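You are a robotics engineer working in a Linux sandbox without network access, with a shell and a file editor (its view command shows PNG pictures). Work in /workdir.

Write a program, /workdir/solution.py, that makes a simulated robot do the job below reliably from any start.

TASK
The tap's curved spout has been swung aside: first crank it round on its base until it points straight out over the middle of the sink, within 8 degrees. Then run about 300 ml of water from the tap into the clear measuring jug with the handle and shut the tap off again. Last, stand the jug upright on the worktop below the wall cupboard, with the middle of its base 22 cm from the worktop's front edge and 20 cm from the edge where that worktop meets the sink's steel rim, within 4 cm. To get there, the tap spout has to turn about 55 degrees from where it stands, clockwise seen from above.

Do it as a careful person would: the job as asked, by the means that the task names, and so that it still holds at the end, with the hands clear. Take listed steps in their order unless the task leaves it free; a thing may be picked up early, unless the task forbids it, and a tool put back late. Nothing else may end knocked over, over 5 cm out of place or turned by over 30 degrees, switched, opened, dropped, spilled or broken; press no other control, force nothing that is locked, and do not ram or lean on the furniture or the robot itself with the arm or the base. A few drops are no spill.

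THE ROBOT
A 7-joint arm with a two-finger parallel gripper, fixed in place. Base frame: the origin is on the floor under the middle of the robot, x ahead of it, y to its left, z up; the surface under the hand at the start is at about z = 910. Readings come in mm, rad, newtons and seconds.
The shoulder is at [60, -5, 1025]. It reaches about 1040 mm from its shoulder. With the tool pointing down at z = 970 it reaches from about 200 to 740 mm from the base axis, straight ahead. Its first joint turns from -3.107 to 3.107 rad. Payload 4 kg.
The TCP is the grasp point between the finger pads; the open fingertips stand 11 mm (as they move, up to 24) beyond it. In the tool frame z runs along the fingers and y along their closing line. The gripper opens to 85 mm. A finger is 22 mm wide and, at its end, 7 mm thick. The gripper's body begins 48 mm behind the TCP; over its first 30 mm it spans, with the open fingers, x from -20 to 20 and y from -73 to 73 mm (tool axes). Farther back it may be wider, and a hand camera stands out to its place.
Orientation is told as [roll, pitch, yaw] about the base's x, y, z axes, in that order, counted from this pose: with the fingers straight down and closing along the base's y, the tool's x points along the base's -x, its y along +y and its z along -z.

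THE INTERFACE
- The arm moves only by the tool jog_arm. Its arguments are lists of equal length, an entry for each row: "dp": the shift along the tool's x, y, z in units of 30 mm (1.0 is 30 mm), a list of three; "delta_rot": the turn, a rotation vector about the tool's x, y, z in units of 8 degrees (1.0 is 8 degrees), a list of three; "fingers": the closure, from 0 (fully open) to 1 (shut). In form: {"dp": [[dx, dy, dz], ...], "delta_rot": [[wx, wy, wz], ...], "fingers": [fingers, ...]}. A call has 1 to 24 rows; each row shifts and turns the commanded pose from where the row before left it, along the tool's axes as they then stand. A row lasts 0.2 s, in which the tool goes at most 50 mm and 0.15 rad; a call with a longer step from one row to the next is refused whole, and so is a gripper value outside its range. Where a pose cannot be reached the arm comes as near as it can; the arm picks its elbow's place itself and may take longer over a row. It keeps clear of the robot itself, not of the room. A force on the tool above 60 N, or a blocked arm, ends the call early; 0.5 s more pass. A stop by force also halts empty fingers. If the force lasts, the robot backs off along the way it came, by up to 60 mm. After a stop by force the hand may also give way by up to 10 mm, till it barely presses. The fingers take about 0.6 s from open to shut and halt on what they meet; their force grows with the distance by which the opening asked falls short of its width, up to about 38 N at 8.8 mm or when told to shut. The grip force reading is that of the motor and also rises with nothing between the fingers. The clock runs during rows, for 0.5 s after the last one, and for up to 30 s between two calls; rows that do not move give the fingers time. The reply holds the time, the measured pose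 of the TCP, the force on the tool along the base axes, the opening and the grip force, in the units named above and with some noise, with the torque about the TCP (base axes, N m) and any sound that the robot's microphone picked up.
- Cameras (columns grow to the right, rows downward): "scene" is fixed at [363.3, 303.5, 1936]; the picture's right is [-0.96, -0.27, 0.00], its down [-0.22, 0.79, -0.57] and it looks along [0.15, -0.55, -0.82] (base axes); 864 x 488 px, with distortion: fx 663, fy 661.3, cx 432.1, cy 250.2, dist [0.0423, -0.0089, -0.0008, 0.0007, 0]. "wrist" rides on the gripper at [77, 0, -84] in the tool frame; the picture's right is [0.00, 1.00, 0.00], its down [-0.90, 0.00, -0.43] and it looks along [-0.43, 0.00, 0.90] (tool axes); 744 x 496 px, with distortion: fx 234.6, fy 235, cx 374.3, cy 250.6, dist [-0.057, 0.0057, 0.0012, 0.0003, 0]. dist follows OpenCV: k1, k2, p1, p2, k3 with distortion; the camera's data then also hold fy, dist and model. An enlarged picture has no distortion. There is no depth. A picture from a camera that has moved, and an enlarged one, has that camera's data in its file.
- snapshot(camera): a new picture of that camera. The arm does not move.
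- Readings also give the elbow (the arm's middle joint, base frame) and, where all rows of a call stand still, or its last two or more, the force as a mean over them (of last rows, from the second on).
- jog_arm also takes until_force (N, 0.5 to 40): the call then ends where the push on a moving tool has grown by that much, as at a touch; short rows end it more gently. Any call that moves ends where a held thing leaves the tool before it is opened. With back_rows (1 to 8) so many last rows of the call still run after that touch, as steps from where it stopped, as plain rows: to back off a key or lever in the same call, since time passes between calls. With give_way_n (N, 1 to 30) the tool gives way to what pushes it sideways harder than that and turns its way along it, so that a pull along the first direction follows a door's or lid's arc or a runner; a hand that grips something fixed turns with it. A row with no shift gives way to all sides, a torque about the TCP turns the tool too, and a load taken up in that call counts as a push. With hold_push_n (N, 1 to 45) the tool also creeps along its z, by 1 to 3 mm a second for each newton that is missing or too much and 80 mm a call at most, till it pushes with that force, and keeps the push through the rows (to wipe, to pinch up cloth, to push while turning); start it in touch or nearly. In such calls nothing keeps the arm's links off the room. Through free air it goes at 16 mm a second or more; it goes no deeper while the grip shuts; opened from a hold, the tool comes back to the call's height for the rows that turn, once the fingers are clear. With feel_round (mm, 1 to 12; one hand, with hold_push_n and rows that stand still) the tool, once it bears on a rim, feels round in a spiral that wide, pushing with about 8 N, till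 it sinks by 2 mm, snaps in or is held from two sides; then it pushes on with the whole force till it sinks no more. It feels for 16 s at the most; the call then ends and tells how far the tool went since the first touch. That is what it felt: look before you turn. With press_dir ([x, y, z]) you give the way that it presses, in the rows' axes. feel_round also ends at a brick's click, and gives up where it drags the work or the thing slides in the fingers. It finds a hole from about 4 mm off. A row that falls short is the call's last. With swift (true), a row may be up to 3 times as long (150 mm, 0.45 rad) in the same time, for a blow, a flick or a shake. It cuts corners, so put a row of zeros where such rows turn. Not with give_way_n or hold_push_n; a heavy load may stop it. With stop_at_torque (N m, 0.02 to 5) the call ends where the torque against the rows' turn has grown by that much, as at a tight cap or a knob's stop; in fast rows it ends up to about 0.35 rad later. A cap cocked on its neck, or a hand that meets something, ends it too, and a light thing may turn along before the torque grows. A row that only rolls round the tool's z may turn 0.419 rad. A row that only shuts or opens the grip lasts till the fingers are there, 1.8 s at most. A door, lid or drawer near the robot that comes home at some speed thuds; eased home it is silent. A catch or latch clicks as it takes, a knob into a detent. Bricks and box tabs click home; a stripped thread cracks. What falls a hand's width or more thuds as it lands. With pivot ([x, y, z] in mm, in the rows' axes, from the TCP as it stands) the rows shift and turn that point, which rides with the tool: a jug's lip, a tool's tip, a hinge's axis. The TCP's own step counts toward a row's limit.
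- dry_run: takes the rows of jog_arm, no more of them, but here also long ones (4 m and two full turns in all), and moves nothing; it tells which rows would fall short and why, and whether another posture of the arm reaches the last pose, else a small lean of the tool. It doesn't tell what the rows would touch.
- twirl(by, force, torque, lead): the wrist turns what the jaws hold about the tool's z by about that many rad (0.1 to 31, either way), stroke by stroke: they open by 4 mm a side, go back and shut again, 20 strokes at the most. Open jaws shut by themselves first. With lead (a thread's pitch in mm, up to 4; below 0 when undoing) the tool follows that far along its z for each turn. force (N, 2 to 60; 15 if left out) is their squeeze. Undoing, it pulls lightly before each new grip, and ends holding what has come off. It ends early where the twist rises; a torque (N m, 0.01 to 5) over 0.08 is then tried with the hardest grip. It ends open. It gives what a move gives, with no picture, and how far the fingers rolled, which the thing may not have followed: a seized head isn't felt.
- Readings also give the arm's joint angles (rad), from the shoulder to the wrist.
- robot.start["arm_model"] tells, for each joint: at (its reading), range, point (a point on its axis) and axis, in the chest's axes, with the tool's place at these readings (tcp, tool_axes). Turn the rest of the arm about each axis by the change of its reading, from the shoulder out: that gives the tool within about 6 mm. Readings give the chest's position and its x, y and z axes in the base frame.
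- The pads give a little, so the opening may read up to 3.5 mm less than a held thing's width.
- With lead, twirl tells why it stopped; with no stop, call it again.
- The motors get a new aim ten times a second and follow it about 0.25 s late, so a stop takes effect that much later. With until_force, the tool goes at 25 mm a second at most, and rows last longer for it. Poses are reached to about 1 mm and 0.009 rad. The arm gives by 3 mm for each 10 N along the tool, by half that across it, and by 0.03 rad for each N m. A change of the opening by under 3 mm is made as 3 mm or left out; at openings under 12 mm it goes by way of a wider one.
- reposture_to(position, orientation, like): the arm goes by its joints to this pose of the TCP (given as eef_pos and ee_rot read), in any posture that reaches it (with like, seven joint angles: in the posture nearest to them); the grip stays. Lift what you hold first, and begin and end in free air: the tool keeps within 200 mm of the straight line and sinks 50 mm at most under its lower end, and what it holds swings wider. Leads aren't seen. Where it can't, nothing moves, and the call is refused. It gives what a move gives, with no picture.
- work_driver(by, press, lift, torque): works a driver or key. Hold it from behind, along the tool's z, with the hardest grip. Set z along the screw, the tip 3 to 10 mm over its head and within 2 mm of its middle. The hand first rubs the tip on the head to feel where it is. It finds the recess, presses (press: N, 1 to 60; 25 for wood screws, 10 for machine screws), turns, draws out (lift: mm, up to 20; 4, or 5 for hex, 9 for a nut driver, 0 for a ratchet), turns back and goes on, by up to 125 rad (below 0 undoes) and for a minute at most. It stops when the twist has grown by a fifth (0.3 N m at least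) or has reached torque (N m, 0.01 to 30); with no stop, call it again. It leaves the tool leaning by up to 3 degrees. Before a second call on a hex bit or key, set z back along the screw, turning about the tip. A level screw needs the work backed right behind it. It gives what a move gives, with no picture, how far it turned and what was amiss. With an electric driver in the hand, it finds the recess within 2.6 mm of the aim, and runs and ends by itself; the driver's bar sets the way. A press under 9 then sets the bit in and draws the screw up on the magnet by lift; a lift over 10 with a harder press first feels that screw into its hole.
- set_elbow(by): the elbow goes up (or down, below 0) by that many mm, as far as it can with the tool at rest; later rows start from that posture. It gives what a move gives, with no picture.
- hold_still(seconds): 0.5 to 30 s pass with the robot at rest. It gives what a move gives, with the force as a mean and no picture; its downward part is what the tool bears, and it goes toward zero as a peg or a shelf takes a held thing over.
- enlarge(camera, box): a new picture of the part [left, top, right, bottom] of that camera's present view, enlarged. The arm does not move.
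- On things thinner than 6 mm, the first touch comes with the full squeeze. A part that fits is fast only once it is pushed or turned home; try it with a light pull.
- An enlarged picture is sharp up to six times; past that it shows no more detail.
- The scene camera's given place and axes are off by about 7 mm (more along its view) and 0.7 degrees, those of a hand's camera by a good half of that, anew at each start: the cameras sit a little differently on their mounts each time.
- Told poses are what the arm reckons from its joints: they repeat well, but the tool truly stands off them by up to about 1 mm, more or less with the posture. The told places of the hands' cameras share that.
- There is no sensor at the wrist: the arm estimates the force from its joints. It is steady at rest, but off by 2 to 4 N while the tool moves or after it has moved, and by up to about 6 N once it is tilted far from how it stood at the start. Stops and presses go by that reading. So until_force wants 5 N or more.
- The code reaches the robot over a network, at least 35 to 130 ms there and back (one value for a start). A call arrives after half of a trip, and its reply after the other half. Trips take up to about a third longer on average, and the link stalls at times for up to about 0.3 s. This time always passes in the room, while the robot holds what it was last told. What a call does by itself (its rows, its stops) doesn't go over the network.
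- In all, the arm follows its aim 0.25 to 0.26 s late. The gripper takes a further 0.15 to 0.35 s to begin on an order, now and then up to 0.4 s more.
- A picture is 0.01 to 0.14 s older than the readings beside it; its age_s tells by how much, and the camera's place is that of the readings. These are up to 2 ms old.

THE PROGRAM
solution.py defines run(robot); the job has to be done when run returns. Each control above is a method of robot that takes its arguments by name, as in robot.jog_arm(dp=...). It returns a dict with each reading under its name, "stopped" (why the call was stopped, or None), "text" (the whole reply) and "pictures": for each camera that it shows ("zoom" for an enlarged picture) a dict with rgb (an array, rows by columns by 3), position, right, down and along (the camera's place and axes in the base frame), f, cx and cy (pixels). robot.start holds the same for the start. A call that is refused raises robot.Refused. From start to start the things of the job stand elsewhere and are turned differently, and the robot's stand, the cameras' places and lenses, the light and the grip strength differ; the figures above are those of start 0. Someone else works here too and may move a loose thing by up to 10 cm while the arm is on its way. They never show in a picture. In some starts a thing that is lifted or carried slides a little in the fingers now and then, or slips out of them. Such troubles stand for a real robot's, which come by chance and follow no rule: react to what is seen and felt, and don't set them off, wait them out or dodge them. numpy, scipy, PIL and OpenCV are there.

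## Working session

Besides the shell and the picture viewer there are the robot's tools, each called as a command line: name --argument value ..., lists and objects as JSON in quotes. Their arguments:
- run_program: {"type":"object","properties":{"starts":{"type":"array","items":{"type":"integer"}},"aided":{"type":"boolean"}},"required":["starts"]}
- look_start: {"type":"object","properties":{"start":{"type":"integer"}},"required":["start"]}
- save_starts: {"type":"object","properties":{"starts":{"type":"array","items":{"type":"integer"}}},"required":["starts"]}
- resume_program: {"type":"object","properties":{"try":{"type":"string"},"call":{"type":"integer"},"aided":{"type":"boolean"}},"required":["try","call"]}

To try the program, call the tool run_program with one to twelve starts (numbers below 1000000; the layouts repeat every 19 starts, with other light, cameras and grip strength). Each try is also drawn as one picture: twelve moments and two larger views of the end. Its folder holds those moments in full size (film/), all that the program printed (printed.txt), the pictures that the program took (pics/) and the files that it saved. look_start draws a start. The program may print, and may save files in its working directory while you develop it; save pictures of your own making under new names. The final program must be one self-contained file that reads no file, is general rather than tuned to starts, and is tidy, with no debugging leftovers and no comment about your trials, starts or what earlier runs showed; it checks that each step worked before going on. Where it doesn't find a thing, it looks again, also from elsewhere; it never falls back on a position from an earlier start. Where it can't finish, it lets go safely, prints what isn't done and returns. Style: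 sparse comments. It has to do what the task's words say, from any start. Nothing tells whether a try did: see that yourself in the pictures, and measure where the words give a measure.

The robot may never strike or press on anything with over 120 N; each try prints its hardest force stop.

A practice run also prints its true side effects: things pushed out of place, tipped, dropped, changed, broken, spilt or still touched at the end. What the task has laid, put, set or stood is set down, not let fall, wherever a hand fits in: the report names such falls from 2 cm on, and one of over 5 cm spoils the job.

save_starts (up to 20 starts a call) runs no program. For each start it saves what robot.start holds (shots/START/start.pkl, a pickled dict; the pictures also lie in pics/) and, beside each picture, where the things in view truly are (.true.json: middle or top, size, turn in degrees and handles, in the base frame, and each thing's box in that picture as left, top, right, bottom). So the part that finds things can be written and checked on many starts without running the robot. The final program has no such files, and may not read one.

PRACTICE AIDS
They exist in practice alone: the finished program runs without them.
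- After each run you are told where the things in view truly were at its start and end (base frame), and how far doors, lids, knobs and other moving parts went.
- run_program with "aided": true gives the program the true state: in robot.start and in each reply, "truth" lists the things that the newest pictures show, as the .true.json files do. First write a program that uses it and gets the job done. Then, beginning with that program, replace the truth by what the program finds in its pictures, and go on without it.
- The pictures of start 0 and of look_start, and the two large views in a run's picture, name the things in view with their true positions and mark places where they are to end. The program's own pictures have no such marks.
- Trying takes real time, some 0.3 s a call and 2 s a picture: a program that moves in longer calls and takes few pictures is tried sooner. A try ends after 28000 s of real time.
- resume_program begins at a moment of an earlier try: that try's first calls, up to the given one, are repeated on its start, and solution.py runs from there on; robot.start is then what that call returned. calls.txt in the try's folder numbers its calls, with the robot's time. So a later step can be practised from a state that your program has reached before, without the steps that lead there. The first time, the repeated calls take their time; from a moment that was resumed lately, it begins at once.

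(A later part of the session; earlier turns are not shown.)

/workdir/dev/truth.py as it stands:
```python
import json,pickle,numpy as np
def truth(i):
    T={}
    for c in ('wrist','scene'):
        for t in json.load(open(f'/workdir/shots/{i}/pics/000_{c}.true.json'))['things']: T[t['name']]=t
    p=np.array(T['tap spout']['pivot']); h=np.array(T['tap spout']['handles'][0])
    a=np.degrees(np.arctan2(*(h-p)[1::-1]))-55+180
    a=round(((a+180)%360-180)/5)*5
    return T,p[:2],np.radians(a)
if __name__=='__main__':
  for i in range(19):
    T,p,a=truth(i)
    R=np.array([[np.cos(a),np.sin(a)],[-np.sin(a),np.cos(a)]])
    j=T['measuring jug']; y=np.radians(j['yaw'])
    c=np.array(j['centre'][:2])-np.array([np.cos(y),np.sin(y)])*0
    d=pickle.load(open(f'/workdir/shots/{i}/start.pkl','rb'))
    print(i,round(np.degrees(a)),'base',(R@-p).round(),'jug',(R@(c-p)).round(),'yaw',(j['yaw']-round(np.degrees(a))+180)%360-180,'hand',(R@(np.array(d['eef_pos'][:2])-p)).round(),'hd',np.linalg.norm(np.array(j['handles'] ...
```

```bash
cd /workdir/dev; cat src/15_spout.py src/20_jug.py src/25_water.py
```

```text
def spout_line(angle):
    """Points along the middle of the spout, from its foot to its outlet."""
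    bend = np.radians(np.arange(0, 181, 4.0))
    r = np.r_[np.zeros(13), SPOUT_REACH / 2 * (1 - np.cos(bend)), np.full(8, SPOUT_REACH)]
    z = np.r_[np.linspace(1000, BEND_Z, 14)[:-1], BEND_Z + SPOUT_REACH / 2 * np.sin(bend),
              np.linspace(BEND_Z, OUTLET_Z, 9)[1:]]
    return r[:, None] * polar(180 + angle) + z[:, None] * [0, 0, 1]


def spout_angle(views):
    """The angle at which the spout's free half covers a band of streaky chrome, and how far that angle stands out."""
    angles, scores = np.arange(-90, 90.1, 0.5), []
    offsets = np.linspace(-1.9, 1.9, 39) * SPOUT_R
    inside = np.abs(offsets[1:] + offsets[:-1]) / 2 < 1.1 * SPOUT_R
    for angle in angles:
        line = spout_line(angle)
        points, tangents = line[-30:], unit(np.gradient(line, axis=0))[-30:]
        score = 0
        for view in views:
            across = unit(np.cross(tangents, points - view.pose()[0]))
            steps = np.abs(np.diff(view.sample(view.project(points + offsets[:, None, None] * across)), axis=0))
            streaky = steps / (steps + 0.03)
            score += np.sum((streaky[inside].mean(0) - streaky[~inside].mean(0)) * view.shows(points))
        scores.append(score)
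    scores = gaussian_filter1d(scores, 1.0)
    best = angles[scores.argmax()]
    return best, scores.max() / max(scores[np.abs(angles - best) > 8].max(), 1.0)


def rim_curve():
    """Points and tangents of the rim in the jug's frame (origin under its base, x towards the handle)."""
    angles = np.arange(0, 360, 4.0)
    lip = JUG_LIP * np.exp(-((angles - 180) / 17.5) ** 2)
    points = (JUG_R + lip)[:, None] * polar(angles) + [0, 0, JUG_H]
    return points, unit(np.roll(points, -1, 0) - np.roll(points, 1, 0))


RIM, RIM_TANGENTS = rim_curve()
JUG_OUTLINE = np.vstack([RIM * [1.1, 1.1, 1], RIM * [0.9, 0.9, 0], [(JUG_HANDLE, y, JUG_H) for y in (-20, 20)]])


def placed(points, pose):
    return points @ pose[1].T + pose[0]


def heading(pose):
    return np.degrees(np.arctan2(pose[1][1, 0], pose[1][0, 0]))


def line_strength(middle, left, right):
    """From 0 to 1: how clearly the middle is brighter than both sides."""
    rise = np.maximum(middle - np.maximum(left, right), 0)
    return rise / (rise + 0.03)


def find_jug(view, xs, ys, z):
    """Search for the jug upright on the level z within the ranges xs and ys. Returns (agreement, pose)."""
    cell, reach = 1.5, 45
    axes = [np.arange(low - reach * cell, high + reach * cell, cell) for low, high in (xs, ys)]
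    plan, valid = view.plan(*axes, z + JUG_H)
    plan = cv2.GaussianBlur(plan, (0, 0), 0.7)
    votes = np.zeros_like(plan)
    for nx, ny, _ in polar(np.arange(0, 180, 5.0)):
        sides = [cv2.warpAffine(plan, np.float32([[1, 0, k * ny], [0, 1, k * nx]]), plan.shape[::-1])
                 for k in (-2.5, 2.5)]
        strength = cv2.GaussianBlur(line_strength(plan, *sides) * valid, (0, 0), 0.8)
        for r in (JUG_R / cell, -JUG_R / cell):
            votes += np.roll(strength, (round(r * nx), round(r * ny)), (0, 1))
    votes = votes[reach:-reach, reach:-reach]
    found = []
    for _ in range(3):
        i, j = np.unravel_index(votes.argmax(), votes.shape)
        votes[max(i - 6, 0):i + 7, max(j - 6, 0):j + 7] = 0
        place = np.array([axes[0][i + reach], axes[1][j + reach], z])
        found.append(fit_jug(view, (place, jug_heading(view, place)[0])))
    return max(found, key=lambda fit: fit[0])


def jug_heading(view, place):
    """The jug's axes from its pointed lip and the top of its handle, and by how much that heading beats others."""
    normals = np.cross(RIM_TANGENTS[40:51], [0, 0, 1])
    lip = np.array([[RIM[40:51] + (shift + side) * normals for shift in (-1, 0, 1)] for side in (0, -3.5, 3.5)])
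    handle = np.array([[(r, y, JUG_H - 10) for r in range(68, 92, 4)] for y in (-15, -6, 6, 15)], float)
    yaws, scores = np.arange(0, 360, 2.0), []
    for yaw in yaws:
        points = placed(lip, (place, turn('z', yaw)))
        pointed = line_strength(*(view.sample(view.project(p)) for p in points)) * view.shows(points[0])
        points = placed(handle, (place, turn('z', yaw)))
        shade = view.sample(view.project(points))
        pale = line_strength(0, shade[0] - shade[1], shade[3] - shade[2]) * view.shows(points).all(0)
        scores.append(pointed.mean(1).max() + 0.7 * pale.mean())
    best = yaws[np.argmax(scores)]
    return turn('z', best), max(scores) - np.max(scores, where=np.abs(wrap(yaws - best)) > 25, initial=0)


def fit_jug(view, pose, windows=(5.0, 2.5), free=(0, 1, 5), pivot=None):
    """Fit the rim to a view, changing the free ones of x, y, z and the turns about them (windows in mm).

    Returns the share of the rim in view that agrees, and the pose.
    """
    centre = placed(np.array([0, 0, JUG_H]), pose)
    scale = view.focal[0] / np.linalg.norm(centre - view.pose()[0])
    pivot, free, total = centre if pivot is None else pivot, list(free), np.zeros(6)
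    for window in windows:
        points = placed(RIM, pose)
        pixels, normals, contrast = view.trace(points, RIM_TANGENTS @ pose[1].T, 'bright',
                                               max(1.5, window * scale), max(0.8, 0.7 * scale))
        motions = [*np.eye(3), *(np.cross(np.radians(axis), points - pivot) for axis in np.eye(3))]
        targets = np.array([view.project(points + 0.1 * motion) for motion in motions] + [pixels])
        seen = view.shows(points, 5)
        shifts = (((targets - view.project(points)) * normals).sum(2).T / scale)[seen & (contrast > 0.01)]
        slopes, wanted, change = 10 * shifts[:, free], shifts[:, -1], np.zeros(6)
        for soft in window * np.geomspace(0.6, 0.2, 10):
            weighted = 25 * slopes.T / (soft ** 2 + (wanted - slopes @ change[free]) ** 2)
            change[free] = np.linalg.solve(weighted @ slopes + np.eye(len(free)), weighted @ wanted - total[free])
        total += change
        swing = Rotation.from_rotvec(change[3:], degrees=True).as_matrix()
        pose = pivot + swing @ (pose[0] - pivot) + change[:3], swing @ pose[1]
    return np.sum(np.abs(wanted - slopes @ change[free]) < 0.8) / max(seen.sum(), 45), pose


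def fit_held_jug(view, tool, expected):
    """As fit_jug, for a jug that may have slid down, sagged or swung between the pads."""
    best, inward = (0.0, expected), unit((expected[0] - tool[0]) * [1, 1, 0])
    for drop, sag, pitch in product((0, 9, 18, 27), (0, 8, 16), (0, -9, 9)):
        swing = Rotation.from_rotvec(pitch * inward + sag * np.cross([0, 0, 1], inward), degrees=True).as_matrix()
        guess = tool[0] + swing @ (expected[0] - tool[0] - [0, 0, drop]), swing @ expected[1]
        fit = fit_jug(view, guess, (6, 4, 2), free=range(6), pivot=tool[0])
        if fit[0] > best[0] + 0.06:
            best = fit
    return best


def volume_ml(level):
    low, high = BORE_R + BORE_SLOPE * FLOOR_H, BORE_R + BORE_SLOPE * level
    return np.pi / 3 * (level - FLOOR_H) * (low * low + low * high + high * high) / 1000


def water_ml(view, jug):
    """The water in the jug, from the height at which its far wall turns darker and bluer; 0 if it nowhere does."""
    jug = fit_jug(view, jug, (4, 2, 1.5), free=(0, 1, 2))[1]
    x, y, _ = jug[0] - view.pose()[0]
    ring = polar(np.degrees(np.arctan2(y, x)) + np.arange(-55, 56, 1.0))
    heights = np.arange(75, 6, -0.25)[:, None, None]
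    wall = jug[0] + (BORE_R + BORE_SLOPE * heights) * ring + heights * [0, 0, 1]
    red, _, blue = np.moveaxis(np.log(view.sample(view.project(wall), view.rgb.astype(np.float32)) + 8), -1, 0)
    darker = -7.5 * np.median(gaussian_filter1d(gaussian_filter1d(red, 3, axis=1), 3, axis=0, order=1), axis=1)
    bluer = 20 * gaussian_filter1d(np.median(blue - red, axis=1), 8, order=1)
    edge = np.maximum(darker, 0) * np.maximum(bluer, 0)
    return volume_ml(heights[edge.argmax(), 0, 0]) if edge.max() > 0.002 else 0.0
```

```bash
cd /workdir/dev; cat src/30_arm.py src/40_plan.py
```

```text
DOWN = np.diag([-1.0, 1, -1])
ROW_S = 0.2
FULL_GAP = 85.0
SHOULDER, UPPER_ARM, FOREARM, HAND_LENGTH = np.array([60.0, 0, 1025]), 421.0, 314.0, 310.0


def hand(yaw, tilt):
    """Tool axes with the fingers tilted forward from straight down and the camera on the far side."""
    return turn('z', yaw) @ turn('y', -tilt) @ DOWN @ turn('z', 180)


def backed(pose, distance):
    return pose[0] - distance * pose[1][:, 2], pose[1]


def raised(pose, height):
    return pose[0] + [0, 0, height], pose[1]


def between(start, end, share):
    return start[0] + share * (end[0] - start[0]), start[1] @ Rotation.from_rotvec(
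        share * rotvec(start[1].T @ end[1])).as_matrix()


class Arm:
    """Moves the tool between poses (place, axes) of the kitchen frame."""

    def __init__(self, robot, frame):
        self.robot, self.frame, self.now = robot, frame, robot.start
        self.aim = self.measured()
        self.closure = 1 - min(self.gap / FULL_GAP, 1)

    @property
    def gap(self):
        return self.now['finger_gap']

    @property
    def force(self):
        return self.frame.axes.T @ self.now['contact_force']

    @property
    def joints(self):
        return self.now['joint angles']

    @property
    def why(self):
        return self.now['stopped'] or 'out of reach'

    def measured(self):
        return np.array(self.now['eef_pos'], float), turn('xyz', np.degrees(self.now['ee_rot'])) @ DOWN

    def pose(self):
        return self.frame.inward(*self.measured())

    def follow(self, poses, **options):
        """One row for each pose. Returns False if the arm was stopped or fell short."""
        for first in range(0, len(poses), 24):
            shifts, turns = [], []
            for pose in poses[first:first + 24]:
                (p, R), self.aim = self.aim, self.frame.outward(*pose)
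                shifts.append((R.T @ (self.aim[0] - p) / 30).tolist())
                turns.append((np.degrees(rotvec(R.T @ self.aim[1])) / 8).tolist())
            aim, self.aim = self.aim, self.measured()
            self.now = self.robot.jog_arm(dp=shifts, delta_rot=turns, fingers=[self.closure] * len(shifts), **options)
            p, R = self.aim = self.measured()
            if self.now['stopped'] or np.linalg.norm(p - aim[0]) > 14 or np.linalg.norm(rotvec(R.T @ aim[1])) > 0.1:
                return False
            self.aim = aim
        return True

    def move(self, *poses, speed=170.0, spin=32.0, **options):
        """Straight lines through the poses, slowing at each (mm/s, degrees/s)."""
        rows, last = [], self.frame.inward(*self.aim)
        for pose in poses:
            seconds = max(np.linalg.norm(pose[0] - last[0]) / speed,
                          np.degrees(np.linalg.norm(rotvec(last[1].T @ pose[1]))) / spin)
            count = int(np.ceil(seconds / ROW_S)) + 1
            steps = np.minimum(1, np.minimum(np.arange(count), np.arange(count)[::-1]) + 0.5)
            rows += [between(last, pose, share) for share in np.cumsum(steps) / steps.sum()]
            last = pose
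        return self.follow(rows, **options)

    def go(self, *poses, **options):
        if not self.move(*poses, **options):
            raise Trouble('the arm did not get through: %s' % self.why)

    def set_gap(self, gap):
        self.closure = 1 - gap / FULL_GAP
        self.now = self.robot.jog_arm(dp=[[0, 0, 0]], delta_rot=[[0, 0, 0]], fingers=[self.closure])
        if self.now['stopped']:
            self.aim = self.measured()
        return self.gap

    def raise_elbow(self):
        self.now = self.robot.set_elbow(by=300)

    def reposture(self, pose):
        """Go to the pose by the joints, ending with the elbow up and the wrist in the middle of its range."""
        p, R = self.frame.outward(*pose)
        x, y, _ = p - HAND_LENGTH * R[:, 2] - SHOULDER
        self.now = self.robot.reposture_to(position=p.tolist(), like=[np.arctan2(y, x), 0, 0, 1.4, 0, 1.5, 0],
                                           orientation=Rotation.from_matrix(R @ DOWN).as_euler('xyz').tolist())
        self.aim = self.measured()
        if self.now['stopped']:
            raise Trouble('the arm was stopped: %s' % self.now['stopped'])

    def look(self):
        return View(self.robot.snapshot(camera='wrist')['pictures']['wrist'], self.frame, self.gap)

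    def enlarge(self, view, points):
        pixels = view.project(points)
        low, high = np.maximum(pixels.min(0) - 4, 0), np.minimum(pixels.max(0) + 4, view.size)
        picture = self.robot.enlarge(camera='wrist', box=[int(v) for v in (*low, *high)])['pictures']['zoom']
        return View(picture, self.frame, self.gap)



# Balls (x, y, z, radius) in the tool frame that cover the gripper, its camera and the wrist
HAND = np.array([(0, 0, 5, 20), (0, 25, -30, 18), (0, -25, -30, 18), (0, 45, -65, 22), (0, -45, -65, 22),
                 (0, 0, -75, 28), (0, 0, -110, 42), (0, 0, -150, 42), (0, 0, -195, 40), (0, 0, -240, 42),
                 (0, 0, -280, 52), (0, 0, -312, 60), (75, 0, -99, 22), (60, 24, -152, 24), (60, -24, -152, 24),
                 (-42, 0, -102, 26)], float)

# Boxes to stay out of: wall, worktop round the bowl, bowl floor, cupboard, and the things kept along the walls
ROOM = np.array([((WALL_X, -2000, 0), (200, 2000, 2500)),
                 ((FRONT_X, -2000, 0), (BOWL_X[0] + 5, 2000, TOP_Z)), ((BOWL_X[1] - 5, -2000, 0), (200, 2000, TOP_Z)),
                 ((FRONT_X, -2000, 0), (200, 5 - BOWL_Y, TOP_Z)), ((FRONT_X, BOWL_Y - 5, 0), (200, 2000, TOP_Z)),
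                 ((FRONT_X, -2000, 0), (200, 2000, SINK_Z)), *CUPBOARD,
                 ((-105, -2000, 0), (200, -410, 1130)), ((FRONT_X, -2000, 0), (200, -800, 1030)),
                 ((-2000, -2000, 0), (200, -1000, 2500)), ((-25, -75, 0), (25, 25, 1000))], float)

HUB = np.array([-390.0, -120, 1200]), hand(-10, 35)
UNDER_OUTLET = np.array([-SPOUT_REACH - 5, 0, SINK_Z])
CHUTE_X = -280.0  # where the jug goes up and down in the bowl, clear of the spout
CARRY_HEIGHT, APPROACH = 42.0, 80.0
STRAIN_LIMIT = 3.3


def compose(outer, inner):
    return placed(inner[0], outer), outer[1] @ inner[1]


def inverse(pose):
    return -pose[1].T @ pose[0], pose[1].T


def relative(outer, pose):
    return compose(inverse(outer), pose)


def in_sink(jug):
    return jug[0][2] < SINK_Z + 80


def standing_under(jug):
    x, y, _ = jug[0]
    return np.array([x, y, SINK_Z if y > -BOWL_Y else TOP_Z]), jug[1]


def rim_grip(at, side, tilt):
    """The tool in the jug's frame, pinching the rim `at` degrees from the handle on the hand's left (1) or right (-1)."""
    yaw = turn('z', at - 90 * side)
    depth = 28 * np.cos(np.radians(tilt)) - 19 * np.sin(np.radians(tilt)) - 1
    return yaw @ [-2, side * (JUG_R - 1.5), JUG_H - depth], yaw @ turn('x', -4 * side) @ hand(0, tilt)


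def way_out(jug):
    """The jug's poses from where it stands to the height at which it is carried."""
    if not in_sink(jug):
        return [raised(jug, CARRY_HEIGHT)]
    y = np.clip(jug[0][1], -90, 90)
    return [raised(jug, 25)] + [(np.array([CHUTE_X, y, z]), jug[1]) for z in (SINK_Z + 40, TOP_Z + CARRY_HEIGHT)]


def jug_route(start, end):
    if in_sink(start) and in_sink(end):
        return [raised(start, 25), raised(end, 25)]
    return way_out(start) + way_out(end)[::-1]


def sampled(poses):
    out = list(poses[:1])
    for a, b in zip(poses, poses[1:]):
        count = 1 + int(np.linalg.norm(b[0] - a[0]) / 45 + np.linalg.norm(rotvec(a[1].T @ b[1])) / 0.25)
        out += [between(a, b, (k + 1) / count) for k in range(count)]
    return out


def room_distance(points):
    outside = np.maximum(np.maximum(ROOM[:, 0] - points[:, None], points[:, None] - ROOM[:, 1]), 0)
    return np.linalg.norm(outside, axis=2).min(1)


class Planner:
    """Chooses grips and routes that keep the hand clear and the arm well inside its range."""

    def __init__(self, frame):
        self.frame, self.spout = frame, np.vstack([spout_line(a) for a in range(-60, 61, 10)])

    def clearance(self, pose, jug=None):
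        balls = placed(HAND[:, :3], pose)
        distance = np.minimum(room_distance(balls),
                              np.linalg.norm(balls[:, None] - self.spout, axis=2).min(1) - SPOUT_R)
        if jug is not None:
            beside = np.linalg.norm(balls[:, :2] - jug[0][:2], axis=1) - JUG_HANDLE
            distance = np.minimum(distance, np.maximum(beside, balls[:, 2] - jug[0][2] - JUG_H))
        return (distance - HAND[:, 3]).min()

    def posture(self, pose):
        """Shoulder-to-wrist distance, the wrist's bend (rad) and the hand's yaw against the arm, with the elbow up."""
        p, R = self.frame.outward(*pose)
        span = p - HAND_LENGTH * R[:, 2] - SHOULDER
        distance = np.linalg.norm(span)
        lift = np.arccos(np.clip((distance ** 2 + UPPER_ARM ** 2 - FOREARM ** 2) / (2 * distance * UPPER_ARM), -1, 1))
        pitch = np.arcsin(span[2] / distance) + lift
        elbow = UPPER_ARM * np.r_[np.cos(pitch) * unit(span[:2]), np.sin(pitch)]
        bend = np.arccos(np.clip(unit(span - elbow) @ R[:, 2], -1, 1))
        return distance, bend, wrap(heading((p, R)) - np.degrees(np.arctan2(span[1], span[0])))

    def home(self):
        """A pose in free air at which the upper arm stands nearly upright and leans a little forward."""
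        shoulder = self.frame.inward(SHOULDER, np.eye(3))[0]
        return shoulder + [345, -20, 190], hand(0, 0)

    def strain(self, poses, jug=None):
        """The worst discomfort over the poses: near 0 is easy, and over STRAIN_LIMIT is not to be tried."""
        worst = 0.0
        for pose in poses:
            distance, bend, yaw = self.posture(pose)
            excess = [(40 - self.clearance(pose, jug)) / 10, (distance - 660) / 16, (335 - distance) / 16,
                      (0.8 - bend) / 0.14, (abs(yaw) - 25) / 25]
            worst = max(worst, np.linalg.norm(np.maximum(excess, 0)))
        return worst

    def route(self, start, end, jug):
        """Waypoints for the empty hand."""
        def cost(route):
            poses = sampled([start] + route)
            return self.strain(poses[1:], jug) + 0.04 * len(poses) + 0.1 * len(route)

        leave, arrive = ([[], [backed(pose, 110)], [raised(pose, 110)]] for pose in (start, end))
        return min((a + hub + b + [end] for a in leave for hub in ([], [HUB]) for b in arrive), key=cost)

    def transfer(self, jug, place):
        """The grip, and the jug's pose at the new place, for taking it there."""
        def strain(pose, grip):
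            held = [compose(p, grip) for p in [pose] + way_out(pose)]
            return self.strain(held + [backed(held[0], APPROACH)])

        endings = {}
        for side in (-1, 1):
            for tilt in range(20, 46, 5):
                grip = rim_grip(90 * side, side, tilt)
                endings[side, tilt] = sorted((strain((place, turn('z', yaw)), grip), yaw) for yaw in range(-90, 61, 15))
        options = []
        for (side, tilt), ending in endings.items():
            for at in np.r_[-145:-30:10, 35:150:10]:
                if abs(wrap(heading(jug) + at - 90 * side + 25)) < 110:
                    first = strain(jug, rim_grip(at, side, tilt))
                    liking = abs(tilt - 22) / 15 + (abs(abs(at) - 88) / 48) ** 4
                    options += [(np.hypot(first, last) + liking, at, side, tilt, yaw) for last, yaw in ending[:4]]
        best = (np.inf, None)
        for cost, at, side, tilt, yaw in sorted(options)[:25]:
            grip, end = rim_grip(at, side, tilt), (place, turn('z', yaw + 90 * side - at))
            route = sampled(jug_route(jug, end))
            worst = max(self.strain([compose(p, grip) for p in route]), strain(jug, grip), strain(end, grip))
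            handle = room_distance(np.array([placed(np.array([JUG_HANDLE, 0, JUG_H]), p) for p in route[1:]])).min()
            cost += worst + max(0, 35 - handle) / 15
            if worst < STRAIN_LIMIT and cost < best[0]:
                best = (cost, (grip, end))
        if best[1] is None:
            raise Trouble('the jug is out of reach')
        return best[1]
```

```bash
cd /workdir/dev; cat src/50_job.py; cat mk.sh log.py lib.py f1.py; ls /workdir /workdir/runs
```

```text
def viewpoint(x, y, z, yaw, tilt):
    return np.array([x, y, z], float), hand(yaw, tilt)


FIRST_VIEW = viewpoint(-400, 0, 1250, 0, 25)
SPOUT_VIEWS = [viewpoint(-350, 30, 1230, -15, 45), viewpoint(-320, -190, 1230, 5, 45), viewpoint(-360, -80, 1180, 0, 45)]
WORKTOP_VIEWS = [viewpoint(-420, -250, 1200, -40, 35), viewpoint(-380, -400, 1190, -50, 28),
                 viewpoint(-470, -400, 1180, -15, 40)]
SINK_VIEWS = [viewpoint(-360, -40, 1000, 0, 20), viewpoint(-300, -160, 970, 20, 30), viewpoint(-370, 70, 980, -15, 15),
              viewpoint(-370, 0, 1080, 0, 15)]
WORKTOP = (FRONT_X, -60), (-860, -RIM_Y), TOP_Z
SINK = (BOWL_X[0] + 50, BOWL_X[1] - 50), (50 - BOWL_Y, BOWL_Y - 50), SINK_Z
NARROW_GAP, WIDE_GAP = 38.0, 60.0

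# One stroke of the lever, row by row, as shares of its widest angle. Water runs beyond DEAD_ANGLE.
STROKE = np.r_[0.25, 0.5, 0.75, np.ones(17), 0.7, 0.4, 0.1]
WIDEST, DEAD_ANGLE, PRESSED_SHUT = 20.0, 3.5, -3.5
ML_PER_DEGREE, TOP_UP_ML = 7.5, 55.0


def spout_grip(angle):
    return SPOUT_REACH * polar(180 + angle) + [0, 0, 1152], hand(angle - 30, 52)


def lever_grip(angle, axes):
    swing = turn('y', -angle)
    return LEVER_PIVOT + swing @ LEVER_GRIP, swing @ turn('x', LEVER_LEAN) @ axes


class Job:
    def __init__(self, robot):
        self.robot, self.frame = robot, Frame()
        self.arm, self.plan = Arm(robot, self.frame), Planner(self.frame)
        self.jug = None  # the jug's pose while it stands
        self.grip = None  # the tool's pose in the jug's frame while it is held
        self.doubts, self.blocks = 0, 0

    def travel(self, pose, to_work=False):
        """Move the empty hand. Work wants the upper arm leaning forward, where the first joint is far from its ends."""
        if self.arm.move(*self.plan.route(self.arm.pose(), pose, self.jug)):
            if abs(self.arm.joints[2]) < 2.5 and (self.arm.joints[1] > 0.05 or not to_work):
                return
        home = self.plan.home()
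        self.arm.go(*self.plan.route(self.arm.pose(), home, self.jug))
        self.arm.raise_elbow()
        self.arm.reposture(home)
        self.arm.go(*self.plan.route(home, pose, self.jug))

    def look_from(self, pose):
        self.travel(pose)
        return self.arm.look()

    def reach_in(self, pose):
        return self.arm.move(pose, speed=25, until_force=8)

    def let_go(self, gap):
        self.arm.set_gap(gap)
        self.arm.go(backed(self.arm.pose(), APPROACH), speed=80)

    def survey(self):
        """Find the kitchen frame. Returns the views of the spout taken on the way."""
        picture, (place, axes) = self.robot.start['pictures']['wrist'], self.arm.measured()
        for swivel in (40, -40, 80, -80, None):
            self.frame.set(find_kitchen(picture, place[:2]).values)
            views = [View(picture, self.frame)]
            if refine_frame(self.frame, views, (8, 4, 2.5)) > 0.7:
                break
            if swivel is None:
                raise Trouble('the sink was not found')
            self.arm.move(self.frame.inward(place + [0, 0, 20], turn('z', swivel) @ axes))
            picture = self.robot.snapshot(camera='wrist')['pictures']['wrist']
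        self.arm.reposture(FIRST_VIEW)
        views.append(self.arm.look())
        refine_frame(self.frame, views, (8, 4))
        views += [self.look_from(pose) for pose in SPOUT_VIEWS[:2]]
        if refine_frame(self.frame, views, (6, 4, 2.5)) < 0.7:
            raise Trouble('the pictures of the sink do not agree')
        return views[2:]

    def measure_spout(self, views=None):
        views = views or [self.look_from(pose) for pose in SPOUT_VIEWS[:2]]
        angle, margin = spout_angle(views)
        if margin < 2:
            angle, margin = spout_angle(views + [self.look_from(SPOUT_VIEWS[2])])
        if margin < 1.4:
            raise Trouble('the spout was not made out')
        self.plan.spout = spout_line(angle)
        return angle

    def turn_spout(self, views=None):
        angle = self.measure_spout(views)
        for _ in range(3):
            if abs(angle) < 5:
                return
            self.arm.set_gap(WIDE_GAP)
            self.travel(backed(spout_grip(angle), APPROACH), to_work=True)
            if self.reach_in(spout_grip(angle)) and 17 < self.arm.set_gap(0) < 27:
                self.arm.follow([spout_grip(a) for a in np.linspace(angle, 0, 2 + int(abs(angle) / 2.5))[1:]])
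            self.let_go(WIDE_GAP)
            self.plan.spout = np.vstack([spout_line(a) for a in np.linspace(0, angle, 8)])
            angle = self.measure_spout()
        if abs(angle) > 7:
            raise Trouble('the spout stands %.0f degrees off' % angle)

    def sight_jug(self, pose, region):
        """Look for the jug from one pose. Returns the enlarged view if it is seen standing in the region."""
        view = self.look_from(pose)
        agreement, jug = find_jug(view, *region)
        if agreement < 0.4:
            return None
        close = self.arm.enlarge(view, placed(JUG_OUTLINE, jug))
        place = fit_jug(close, jug)[1][0]
        axes, margin = jug_heading(close, place)
        if margin < 0.25:
            if self.jug is None or np.linalg.norm(place - self.jug[0]) > 15:
                return None
            axes = self.jug[1]
        agreement, jug = fit_jug(close, (place, axes))
        if agreement < 0.55:
            return None
        self.jug = jug
        return close

    def locate_jug(self):
        on_top, below = [(pose, WORKTOP) for pose in WORKTOP_VIEWS], [(pose, SINK) for pose in SINK_VIEWS]
        order = below + on_top if self.jug is not None and in_sink(self.jug) else on_top + below
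        if not any(self.sight_jug(*search) for search in 2 * order):
            raise Trouble('the jug was not found standing')

    def jug_stayed(self):
        agreement, jug = fit_jug(self.arm.look(), self.jug, free=(0, 1))
        if agreement > 0.4:
            self.jug = jug
        return agreement > 0.4

    def pick(self, grip):
        """Pinch the jug's rim, looking twice on the way whether it still stands there."""
        self.arm.set_gap(NARROW_GAP)
        self.travel(backed(compose(self.jug, grip), APPROACH + 20), to_work=True)
        if not self.jug_stayed():
            return False
        if self.reach_in(backed(compose(self.jug, grip), 55)) and self.jug_stayed():
            if self.reach_in(compose(self.jug, grip)) and 3 < self.arm.set_gap(0) < 12:
                self.grip = relative(self.jug, self.arm.pose())
                return True
        self.let_go(NARROW_GAP)
        return False

    def hanging(self):
        return compose(self.arm.pose(), inverse(self.grip))

    def has_slid(self):
        """Whether the jug has moved in the fingers by too much to carry it on. Keeps track of where it hangs."""
        tool, expected = self.arm.pose(), self.hanging()
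        agreement, jug = fit_held_jug(self.arm.look(), tool, expected)
        if agreement < 0.6:
            self.doubts += 1
            return self.doubts <= 3
        grip = relative(jug, tool)
        tilted = np.degrees(np.arccos(min(jug[1][:, 2] @ expected[1][:, 2], 1)))
        if max(grip[0][2] - self.grip[0][2], tilted) < (8 if agreement > 0.75 else 14):
            return False
        self.grip = grip
        return True

    def carry(self, end):
        """Take the held jug to its end pose; set it down short of that if it slides or its way is blocked."""
        least_gap = self.arm.gap - 2.3
        for pose in jug_route(self.jug, end):
            before = self.arm.pose()
            arrived = self.arm.move(compose(pose, self.grip), speed=140, spin=30)
            if self.arm.gap < 1.5:
                self.grip = None
                self.arm.go(raised(self.arm.pose(), 40))
                return
            if not arrived:
                self.blocks += 1
                self.arm.go(before, speed=80)
                break
            self.jug = standing_under(pose)
            if self.has_slid() or self.arm.gap < least_gap:
                break
        self.set_down()
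        if self.blocks > 1:
            raise Trouble('the way for the jug is blocked')

    def set_down(self):
        """Lower the held jug onto what lies under it until it bears, and let go. An early touch is tried twice."""
        def height():
            return self.hanging()[0][2] - self.jug[0][2]

        self.arm.move(compose(raised(self.jug, min(height(), CARRY_HEIGHT)), self.grip), speed=70)
        for _ in range(2):
            self.arm.move(compose(raised(self.jug, -15), self.grip), speed=13, until_force=6)
            if height() < 10:
                break
        self.grip = None
        self.let_go(NARROW_GAP)

    def bring_jug(self, place):
        """Move the jug until it is seen standing at the place."""
        for _ in range(10):
            if np.linalg.norm(self.jug[0] - place) < 18:
                return
            grip, end = self.plan.transfer(self.jug, place)
            if self.pick(grip):
                self.carry(end)
            self.locate_jug()
        raise Trouble('the jug could not be brought to its place')

    def lever_angle(self):
        x, _, z = self.arm.pose()[0] - LEVER_PIVOT
        return np.degrees(np.arctan2(-x, z))

    def run_water(self, widest):
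        """One stroke of the lever, which ends with it pressed against its stop. False if the lever was missed."""
        axes = min((hand(yaw, tilt) for yaw in range(20, 46, 5) for tilt in (54, 57, 60)),
                   key=lambda axes: self.plan.strain([lever_grip(a, axes) for a in (PRESSED_SHUT, WIDEST)]))
        self.arm.set_gap(NARROW_GAP)
        self.travel(backed(lever_grip(0, axes), APPROACH), to_work=True)
        if not (self.reach_in(lever_grip(0, axes)) and 7 < self.arm.set_gap(0) < 16):
            self.let_go(NARROW_GAP)
            return False
        shut = self.lever_angle()
        try:
            self.arm.follow([lever_grip(a, axes) for a in (*widest * STROKE, PRESSED_SHUT)])
        finally:
            for further in (0, 1.5, 3):
                if self.lever_angle() > shut + 0.2:
                    self.arm.move(lever_grip(PRESSED_SHUT - further, axes), speed=60)
            left_open = self.lever_angle() - shut
            self.arm.move(lever_grip(-2, axes))
            self.let_go(NARROW_GAP)
        if left_open > 1:
            raise Trouble('the tap did not shut')
        return True

    def measure_water(self):
        """The water in the jug, once two views agree on it."""
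        readings = []
        for pose in 2 * SINK_VIEWS:
            view = self.sight_jug(pose, SINK)
            if view:
                reading = water_ml(view, self.jug)
                agreeing = [other for other in readings if abs(other - reading) < 22]
                if agreeing:
                    return np.mean(agreeing + [reading])
                readings.append(reading)
        raise Trouble('the water level could not be read')

    def fill(self):
        """Run the water in doses, reading the level after each; the last dose is a thin stream."""
        volume, opened, per_degree = 0.0, 0.0, ML_PER_DEGREE
        for _ in range(8):
            missing = WANTED_ML - volume
            if missing < 15:
                break
            dose = missing - TOP_UP_ML if missing > 1.7 * TOP_UP_ML else missing
            degrees = min(dose / per_degree, WIDEST - DEAD_ANGLE)
            self.bring_jug(UNDER_OUTLET)
            if not self.run_water(DEAD_ANGLE + degrees):
                continue
            before, volume = volume, self.measure_water()
            if volume - before < 0.5 * degrees * per_degree - 15:  # the stream missed the jug
                self.turn_spout()
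            else:
                opened += degrees
                per_degree = np.clip(volume / opened, 0.85 * ML_PER_DEGREE, 1.5 * ML_PER_DEGREE)
        print('The jug holds %.0f ml.' % volume)
        return abs(volume - WANTED_ML) < 30

    def stand_clear(self):
        """Put down what is held, open the fingers and draw the hand back."""
        try:
            if self.grip is not None:
                here = self.arm.pose()
                self.arm.move(raised(here, SINK_Z + JUG_H - 40 - here[0][2]), speed=25, until_force=6)
            if self.arm.gap < 30:
                self.let_go(WIDE_GAP)
        except (Trouble, self.robot.Refused) as error:
            print('The hand could not be drawn back: %s' % error)


def run(robot):
    job = Job(robot)
    spout, water, jug = 'turn the spout over the sink', 'run 300 ml into the jug', 'stand the jug on the worktop'
    to_do = [spout, water, jug]
    try:
        job.turn_spout(job.survey())
        to_do.remove(spout)
        job.locate_jug()
        if job.fill():
            to_do.remove(water)
        job.bring_jug(GOAL)
        to_do[-1] = 'make sure that the spout has stayed'
        job.turn_spout()
        to_do.pop()
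    except (Trouble, robot.Refused) as error:
        print('Stopped: %s' % error)
        job.stand_clear()
    print('Not done: %s.' % '; '.join(to_do) if to_do else 'Done.')
#!/bin/bash
# mk.sh test.py : build a practice solution from the sources and a test script
cat /workdir/dev/src/[0-8]*.py /workdir/dev/dbg.py "$@" > /workdir/solution.py; python3 -m py_compile /workdir/solution.py


LOG = []
def say(*a):
    LOG.append(' '.join(str(x) for x in a))
def r1(v): return np.round(np.asarray(v, float), 1).tolist()
def r0(v): return [int(round(x)) for x in v]
def watch(owner, name, tell):
    old = getattr(owner, name) if owner else globals()[name]
    def new(*a, **k):
        out = old(*a, **k); tell(out, *a, **k); return out
    if owner: setattr(owner, name, new)
    else: globals()[name] = new
JOB = []
def true_jug():
    for e in REC[::-1]:
        if e[1] in ('snapshot', 'enlarge'):
            t = true_thing(e[3], 'measuring jug')
            return t
def held_tell(o, view, tool, expected):
    t = true_jug()
    say('  held q%.2f' % o[0], 'drop %.0f' % (relative(o[1], tool)[0][2] - relative(expected, tool)[0][2]), 'tilt %.0f' % np.degrees(np.arccos(min(o[1][1][:, 2] @ expected[1][:, 2], 1))), 'gap', view.gap, ('TRUE top-tcp %.0f tilt %s' % (t['foot_top_z'][1] - tool[0][2], t['tilt'])) if t else '')
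    REC.append(('held', 'note', {}, {'expected': expected, 'frame': view.frame.values}, {}))
def water_tell(o, view, jug):
    say('water %.0f' % o); REC.append(('water', 'note', {}, {'jug': jug, 'frame': view.frame.values}, {}))
watch(Job, '__init__', lambda o, self, robot: JOB.append(self))
watch(None, 'spout_angle', lambda o, v: say('spout %.1f m%.1f' % o))
watch(None, 'fit_held_jug', held_tell)
watch(None, 'water_ml', water_tell)
watch(Job, 'sight_jug', lambda o, self, pose, region: say('sight', r0(pose[0]), (r0(self.jug[0]), round(heading(self.jug))) if o else 'NONE'))
watch(Job, 'jug_stayed', lambda o, self: o or say('MOVED'))
watch(Job, 'pick', lambda o, self, g: say('pick', o, 'at %.0f tilt %.0f' % (np.degrees(np.arctan2(g[0][1], g[0][0])), np.degrees(np.arccos(-g[1][2, 2]))), 'gap', self.arm.gap, 'F', self.arm.now['gripper_force']))
watch(Job, 'has_slid', lambda o, self: o and say('SLID'))
watch(Job, 'run_water', lambda o, self, rows: o or say('NO LEVER'))
watch(Arm, 'raise_elbow', lambda o, self: say('UNWIND', r1(self.joints)))
def follow_tell(o, self, poses, **k):
    if self.gap < 16 and len(poses) > 7 and np.linalg.norm(poses[-1][0] - LEVER_PIVOT - LEVER_GRIP) < 15:
        ts = [e[3]['time_s'] for e in REC if 'time_s' in e[3]]
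        say('stroke', '%.0f' % np.degrees(np.arctan2(-poses[10][0][0], poses[10][0][2] - 962)), '+%.1f' % (ts[-1] - ts[-2] - 0.2 * len(poses) - 0.7))
    if not o:
        why = self.now['stopped'] or [l for l in self.now['text'].split('\n') if 'reach' in l]
        if k.get('until_force') == 6: say('  down', r1(self.pose()[0] - poses[-1][0])[2] - 15, r1(self.force))
        else: say('HALT', str(why)[:110], r0(self.pose()[0]), r1(self.force), r1(self.joints))
    elif k.get('until_force') == 6: say('  NO TOUCH')
watch(Arm, 'follow', follow_tell)
real_run = run


def run(robot):
    robot = Rec(robot)
    try:
        real_run(robot)
    finally:
        robot.save()
        open('log.txt', 'w').write('\n'.join(LOG) + '\n')
        print('|'.join(l.strip().replace('water ', 'w').replace('stroke ', 's').replace('spout ', 'a')[:60] if l[:3] != 'UNW' else 'UNW' for l in LOG if l.split()[0] in ('MOVED', 'SLID', 'HALT', 'UNWIND', 'NO', 'water', 'spout', 'stroke') ), 'none x%d' % sum('NONE' in l for l in LOG))
import glob,types,sys
src=''.join(open(f).read() for f in sorted(glob.glob('/workdir/dev/src/[0-8]*.py')))
S=types.ModuleType('S'); exec(compile(src,'S','exec'),S.__dict__)
from data import *
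import cv2,sys
run=sys.argv[1]; st=int(run.split('start')[1])
R=rec(run); T=tframe(st); print('true',T.values[:4])
pic=R[0][3]['pictures']['wrist']; F=S.Frame(); F.set(S.find_kitchen(pic,np.array(R[0][3]['eef_pos'][:2])).values); print('rough',F.values[:4].round(1))
V=[S.View(pic,F)]; print(S.refine_frame(F,V,(8,4,2.5)),F.values.round(1))
snaps=[e for e in R if e[1]=='snapshot'][:3]
V.append(S.View(snaps[0][3]['pictures']['wrist'],F)); print(S.refine_frame(F,V,(8,4)),F.values.round(1))
V+=[S.View(e[3]['pictures']['wrist'],F) for e in snaps[1:]]; print(S.refine_frame(F,V,(6,4,2.5)),F.values.round(1))
ims=[]
for v in V:
    im=np.ascontiguousarray(v.rgb[...,::-1]).copy()
    for k,P,t in S.kitchen_lines():
        ok=v.shows(P,6)&(np.linalg.norm(P-v.pose()[0],axis=1)<800)
        if not ok.any(): continue
        px,n,c=v.trace(P[ok],t[ok],k,2.5); miss=np.abs(((v.project(P[ok])-px)*n).sum(1))
        for (x,y),g in zip(v.project(P[ok]),(c>.012)&(miss<1.2)): cv2.circle(im,(int(x+.5),int(y+.5)),1,(0,255,0) if g else (0,0,255),-1)
    ims.append(im)
cv2.imwrite('/workdir/view/f1.png',np.vstack([np.hstack(ims[:2]),np.hstack(ims[2:])]))
/workdir:
__pycache__
dev
pics
runs
shots
solution.py
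start0
view

/workdir/runs:
002_start14
003_start0
004_start0
005_start0
006_start0
007_start0
008_start0
009_start0
010_start0
011_start0
012_start0
012_start1
012_start10
012_start11
012_start12
012_start13
012_start15
012_start17
012_start18
012_start3
012_start5
012_start7
013_start0
014_start0
014_start13
014_start7
015_start0
015_start13
015_start7
016_start0
016_start1
016_start13
016_start3
016_start5
016_start7
017_start21
017_start23
017_start25
017_start27
017_start28
017_start29
017_start30
017_start31
017_start33
017_start34
017_start35
017_start36
018_start21
018_start30
018_start38
018_start39
018_start41
018_start43
018_start45
018_start50
018_start51
018_start56
019_start100
019_start101
019_start102
019_start103
019_start104
019_start105
019_start106
019_start107
019_start108
019_start109
019_start110
019_start111
020_start103
021_start112
021_start113
021_start114
021_start115
021_start116
021_start117
021_start118
021_start2001
021_start3002
021_start4003
021_start5004
021_start6005
```

```bash
cd /workdir/dev; cat data.py dbg.py sg.py; cat ../runs/021_start5004/log.txt | head -40; ls ../shots | tr '\n' ' '; ls ../runs/021_start5004 ../runs/021_start5004/pics | head -80
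```

```text
from lib import S
from truth import truth
import pickle,numpy as np,glob
def rec(run): return pickle.load(open(f'/workdir/runs/{run}/rec.pkl','rb'))
def tframe(start):
    T,p,a=truth(start%19); return S.Frame(*p,np.degrees(a))
def views(R,F):
    out={}
    for tag,name,kw,r,last in R:
        for c,p in r.get('pictures',{}).items():
            if c=='scene': continue
            k=tag+('z' if c=='zoom' else '')
            while k in out: k+='+'
            out[k]=S.View(p,F,last['finger_gap'])
    return out
def tjug(t,F):
    c,R=F.inward(np.array(t['centre']),S.turn('z',t['yaw']))
    return c-14.5*R[:,0],np.degrees(np.arctan2(R[1,0],R[0,0]))
ST=[0,1,3,5,7,10,11,12,13,15,17,18]
def loaded(s):
    F=tframe(s); T=tframe(s); F.set(pickle.load(open('/workdir/dev/cal.pkl','rb'))[s]); R=rec(f'012_start{s}')
    t=[x for x in R[-1][3]['truth'] if x['name']=='measuring jug'][0]
    return F,views(R,F),tjug(t,F)
def level_sets(run):
    R=rec(run); out=[]; pend=[]
    for tag,name,kw,r,last in R:
        if name=='enlarge' and len(tag)==2 and tag[1].isdigit(): pend.append((tag,r['pictures']['zoom'],last['finger_gap']))
        if tag.startswith('jug'):
            F=S.Frame(); F.set(r['frame']); out+=[(t,S.View(p,F,g),r['jug']) for t,p,g in pend]; pend=[]
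    return out


import pickle
REC = []


class Rec:
    """Practice only: records the replies that hold pictures."""
    def __init__(self, robot):
        self.robot, self.start, self.Refused, self.tag = robot, robot.start, robot.Refused, ''
        self.last = robot.start
        REC.append(('start', 'start', {}, robot.start, robot.start))

    def __getattr__(self, name):
        def call(**kw):
            r = getattr(self.robot, name)(**kw)
            if 'eef_pos' in r and 'time_s' in r: self.last = r
            keep = dict(r)
            if name not in ('snapshot', 'enlarge'): keep.pop('pictures', None)
            REC.append((self.tag, name, kw, keep, {k: v for k, v in self.last.items() if k != 'pictures'}))
            return r
        return call

    def save(self):
        pickle.dump(REC, open('rec.pkl', 'wb'))


def true_thing(r, name):
    t = r.get('truth')
    if isinstance(t, dict):
        t = t.get('things', sum([v['things'] if isinstance(v, dict) else v for v in t.values()], []))
    for x in t or []:
        if x['name'] == name: return x
# replay every enlarged jug sighting of some runs
import glob,pickle,numpy as np,cv2,sys
from lib import S
def sightings(pattern):
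    for d in sorted(glob.glob('/workdir/runs/'+pattern)):
        R=pickle.load(open(d+'/rec.pkl','rb'))
        F=S.Frame(); F.set([e[3]['frame'] for e in R if e[1]=='note' and 'frame' in e[3]][0])
        for i,e in enumerate(R):
            if e[1]=='snapshot':
                p=F.inward(np.array(e[4]['eef_pos']),np.eye(3))[0]
                for k,(pose,reg) in enumerate([(p_,S.WORKTOP) for p_ in S.WORKTOP_VIEWS]+[(p_,S.SINK) for p_ in S.SINK_VIEWS]):
                    if np.linalg.norm(pose[0]-p)<8:
                        z=S.View(R[i+1][3]['pictures']['zoom'],F,e[4]['finger_gap']) if i+1<len(R) and R[i+1][1]=='enlarge' else None
                        yield d.split('/')[-1],k,reg,S.View(e[3]['pictures']['wrist'],F,e[4]['finger_gap']),z
if __name__=='__main__':
  last=None
  for n,k,reg,v,z in sightings(sys.argv[1]):
    if n!=last: print('\n'+n,end=' '); last=n
    q,j=S.find_jug(v,*reg); s='v%d %.2f'%(k,q)
    if z:
        place=S.fit_jug(z,j)[1][0]; ax,m=S.jug_heading(z,place); q2,j2=S.fit_jug(z,(place,ax)); s+=' m%.2f %.2f h%.0f'%(m,q2,S.heading(j2))
    print(s,end='|')
spout 54.5 m2.8
UNWIND [1.8, 0.2, 1.4, 1.2, -0.2, 1.9, 0.3]
spout 1.5 m3.8
sight [-420, -250, 1200] ([-415, -464, 910], -143)
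MOVED
pick False at -47 tilt 25 gap 38.2 F 0.0
sight [-420, -250, 1200] ([-400, -411, 910], -145)
pick True at -47 tilt 25 gap 6.5 F 22.7
  held q0.90 drop 0 tilt 1 gap 6.5 
  held q0.60 drop 0 tilt 1 gap 5.8 
  held q0.68 drop 4 tilt 2 gap 5.8 
  held q0.65 drop 3 tilt 1 gap 5.8 
  down 3.6999999999999993 [-0.5, -0.4, 1.0]
sight [-360, -40, 1000] ([-192, -3, 740], -35)
stroke 20 +0.5
sight [-360, -40, 1000] ([-192, -3, 740], -36)
water 129
sight [-300, -160, 970] ([-191, -4, 740], -35)
water 129
stroke 18 +0.6
sight [-360, -40, 1000] ([-192, -3, 740], -36)
water 233
sight [-300, -160, 970] ([-191, -4, 740], -35)
water 241
stroke 12 +-0.1
sight [-360, -40, 1000] ([-192, -3, 740], -36)
water 299
sight [-300, -160, 970] ([-191, -4, 740], -35)
water 299
MOVED
pick False at -47 tilt 25 gap 37.4 F 0.1
sight [-360, -40, 1000] ([-192, -3, 740], -36)
MOVED
pick False at -47 tilt 25 gap 37.4 F 0.0
sight [-360, -40, 1000] ([-192, -3, 740], -36)
MOVED
pick False at -47 tilt 25 gap 37.4 F 0.1
sight [-360, -40, 1000] NONE
sight [-300, -160, 970] ([-191, -4, 740], -35)
MOVED
0 1 10 11 12 13 14 15 16 17 18 2 3 4 5 6 7 8 9 ../runs/021_start5004:
calls.txt
film
film.png
log.txt
pics
printed.txt
rec.pkl
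solution.py

../runs/021_start5004/pics:
000_scene.json
000_scene.png
000_wrist.json
000_wrist.png
003_wrist.json
003_wrist.png
005_wrist.json
005_wrist.png
007_wrist.json
007_wrist.png
026_wrist.json
026_wrist.png
028_wrist.json
028_wrist.png
031_wrist.json
031_wrist.png
032_zoom.json
032_zoom.png
036_wrist.json
036_wrist.png
038_wrist.json
038_wrist.png
043_wrist.json
043_wrist.png
044_zoom.json
044_zoom.png
048_wrist.json
048_wrist.png
051_wrist.json
051_wrist.png
056_wrist.json
056_wrist.png
059_wrist.json
059_wrist.png
061_wrist.json
061_wrist.png
063_wrist.json
063_wrist.png
071_wrist.json
071_wrist.png
072_zoom.json
072_zoom.png
085_wrist.json
085_wrist.png
086_zoom.json
086_zoom.png
088_wrist.json
088_wrist.png
089_zoom.json
089_zoom.png
102_wrist.json
102_wrist.png
103_zoom.json
103_zoom.png
105_wrist.json
105_wrist.png
106_zoom.json
106_zoom.png
118_wrist.json
118_wrist.png
119_zoom.json
119_zoom.png
121_wrist.json
121_wrist.png
122_zoom.json
122_zoom.png
126_wrist.json
126_wrist.png
128_wrist.json
```

```bash
cd /workdir/dev; python3 -c "
import cv2,numpy as np
d='../runs/021_start5004/pics/'
ims=[cv2.imread(d+n) for n in ('126_wrist.png','128_wrist.png','059_wrist.png','061_wrist.png')]
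cv2.imwrite('../view/a.png',np.vstack([np.hstack(ims[:2]),np.hstack(ims[2:])]))
for im in ims: print((im.min(2)>=250).mean(),(im.max(2)>=250).mean())
"; python3 - <<'E'
import glob,cv2,numpy as np
for d in sorted(glob.glob('/workdir/runs/02*')+glob.glob('/workdir/runs/019*')+glob.glob('/workdir/runs/01[78]*')):
    fs=sorted(glob.glob(d+'/pics/*_wrist.png'))
    s=[(cv2.imread(f).min(2)>=250).mean() for f in fs]
    print(d.split('/')[-1],'%.2f %.2f'%(np.median(s),max(s)),end=' | ')
E
```

```text
0.12945770464793618 0.14772751907735
0.22172541623309053 0.24217395074575096
0.17664704734651404 0.2033634668747832
0.11327718522372529 0.13067713753035032
017_start21 0.01 0.04 | 017_start23 0.01 0.05 | 017_start25 0.03 0.04 | 017_start27 0.01 0.02 | 017_start28 0.01 0.03 | 017_start29 0.00 0.02 | 017_start30 0.00 0.02 | 017_start31 0.00 0.01 | 017_start33 0.00 0.02 | 017_start34 0.02 0.04 | 017_start35 0.00 0.00 | 017_start36 0.00 0.03 | 018_start21 0.01 0.04 | 018_start30 0.00 0.03 | 018_start38 0.01 0.05 | 018_start39 0.02 0.05 | 018_start41 0.02 0.05 | 018_start43 0.00 0.03 | 018_start45 0.02 0.04 | 018_start50 0.02 0.04 | 018_start51 0.00 0.02 | 018_start56 0.00 0.02 | 019_start100 0.00 0.02 | 019_start101 0.00 0.04 | 019_start102 0.00 0.03 | 019_start103 0.01 0.03 | 019_start104 0.00 0.02 | 019_start105 0.02 0.05 | 019_start106 0.00 0.02 | 019_start107 0.00 0.03 | 019_start108 0.01 0.03 | 019_start109 0.02 0.04 | 019_start110 0.00 0.02 | 019_start111 0.01 0.04 | 
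numpy/_core/fromnumeric.py:3860: RuntimeWarning: Mean of empty slice.
  return _methods._mean(a, axis=axis, dtype=dtype,
numpy/_core/_methods.py:144: RuntimeWarning: invalid value encountered in scalar divide
  ret = ret.dtype.type(ret / rcount)
Traceback (most recent call last):
  File "<stdin>", line 5, in <module>
ValueError: max() iterable argument is empty
```

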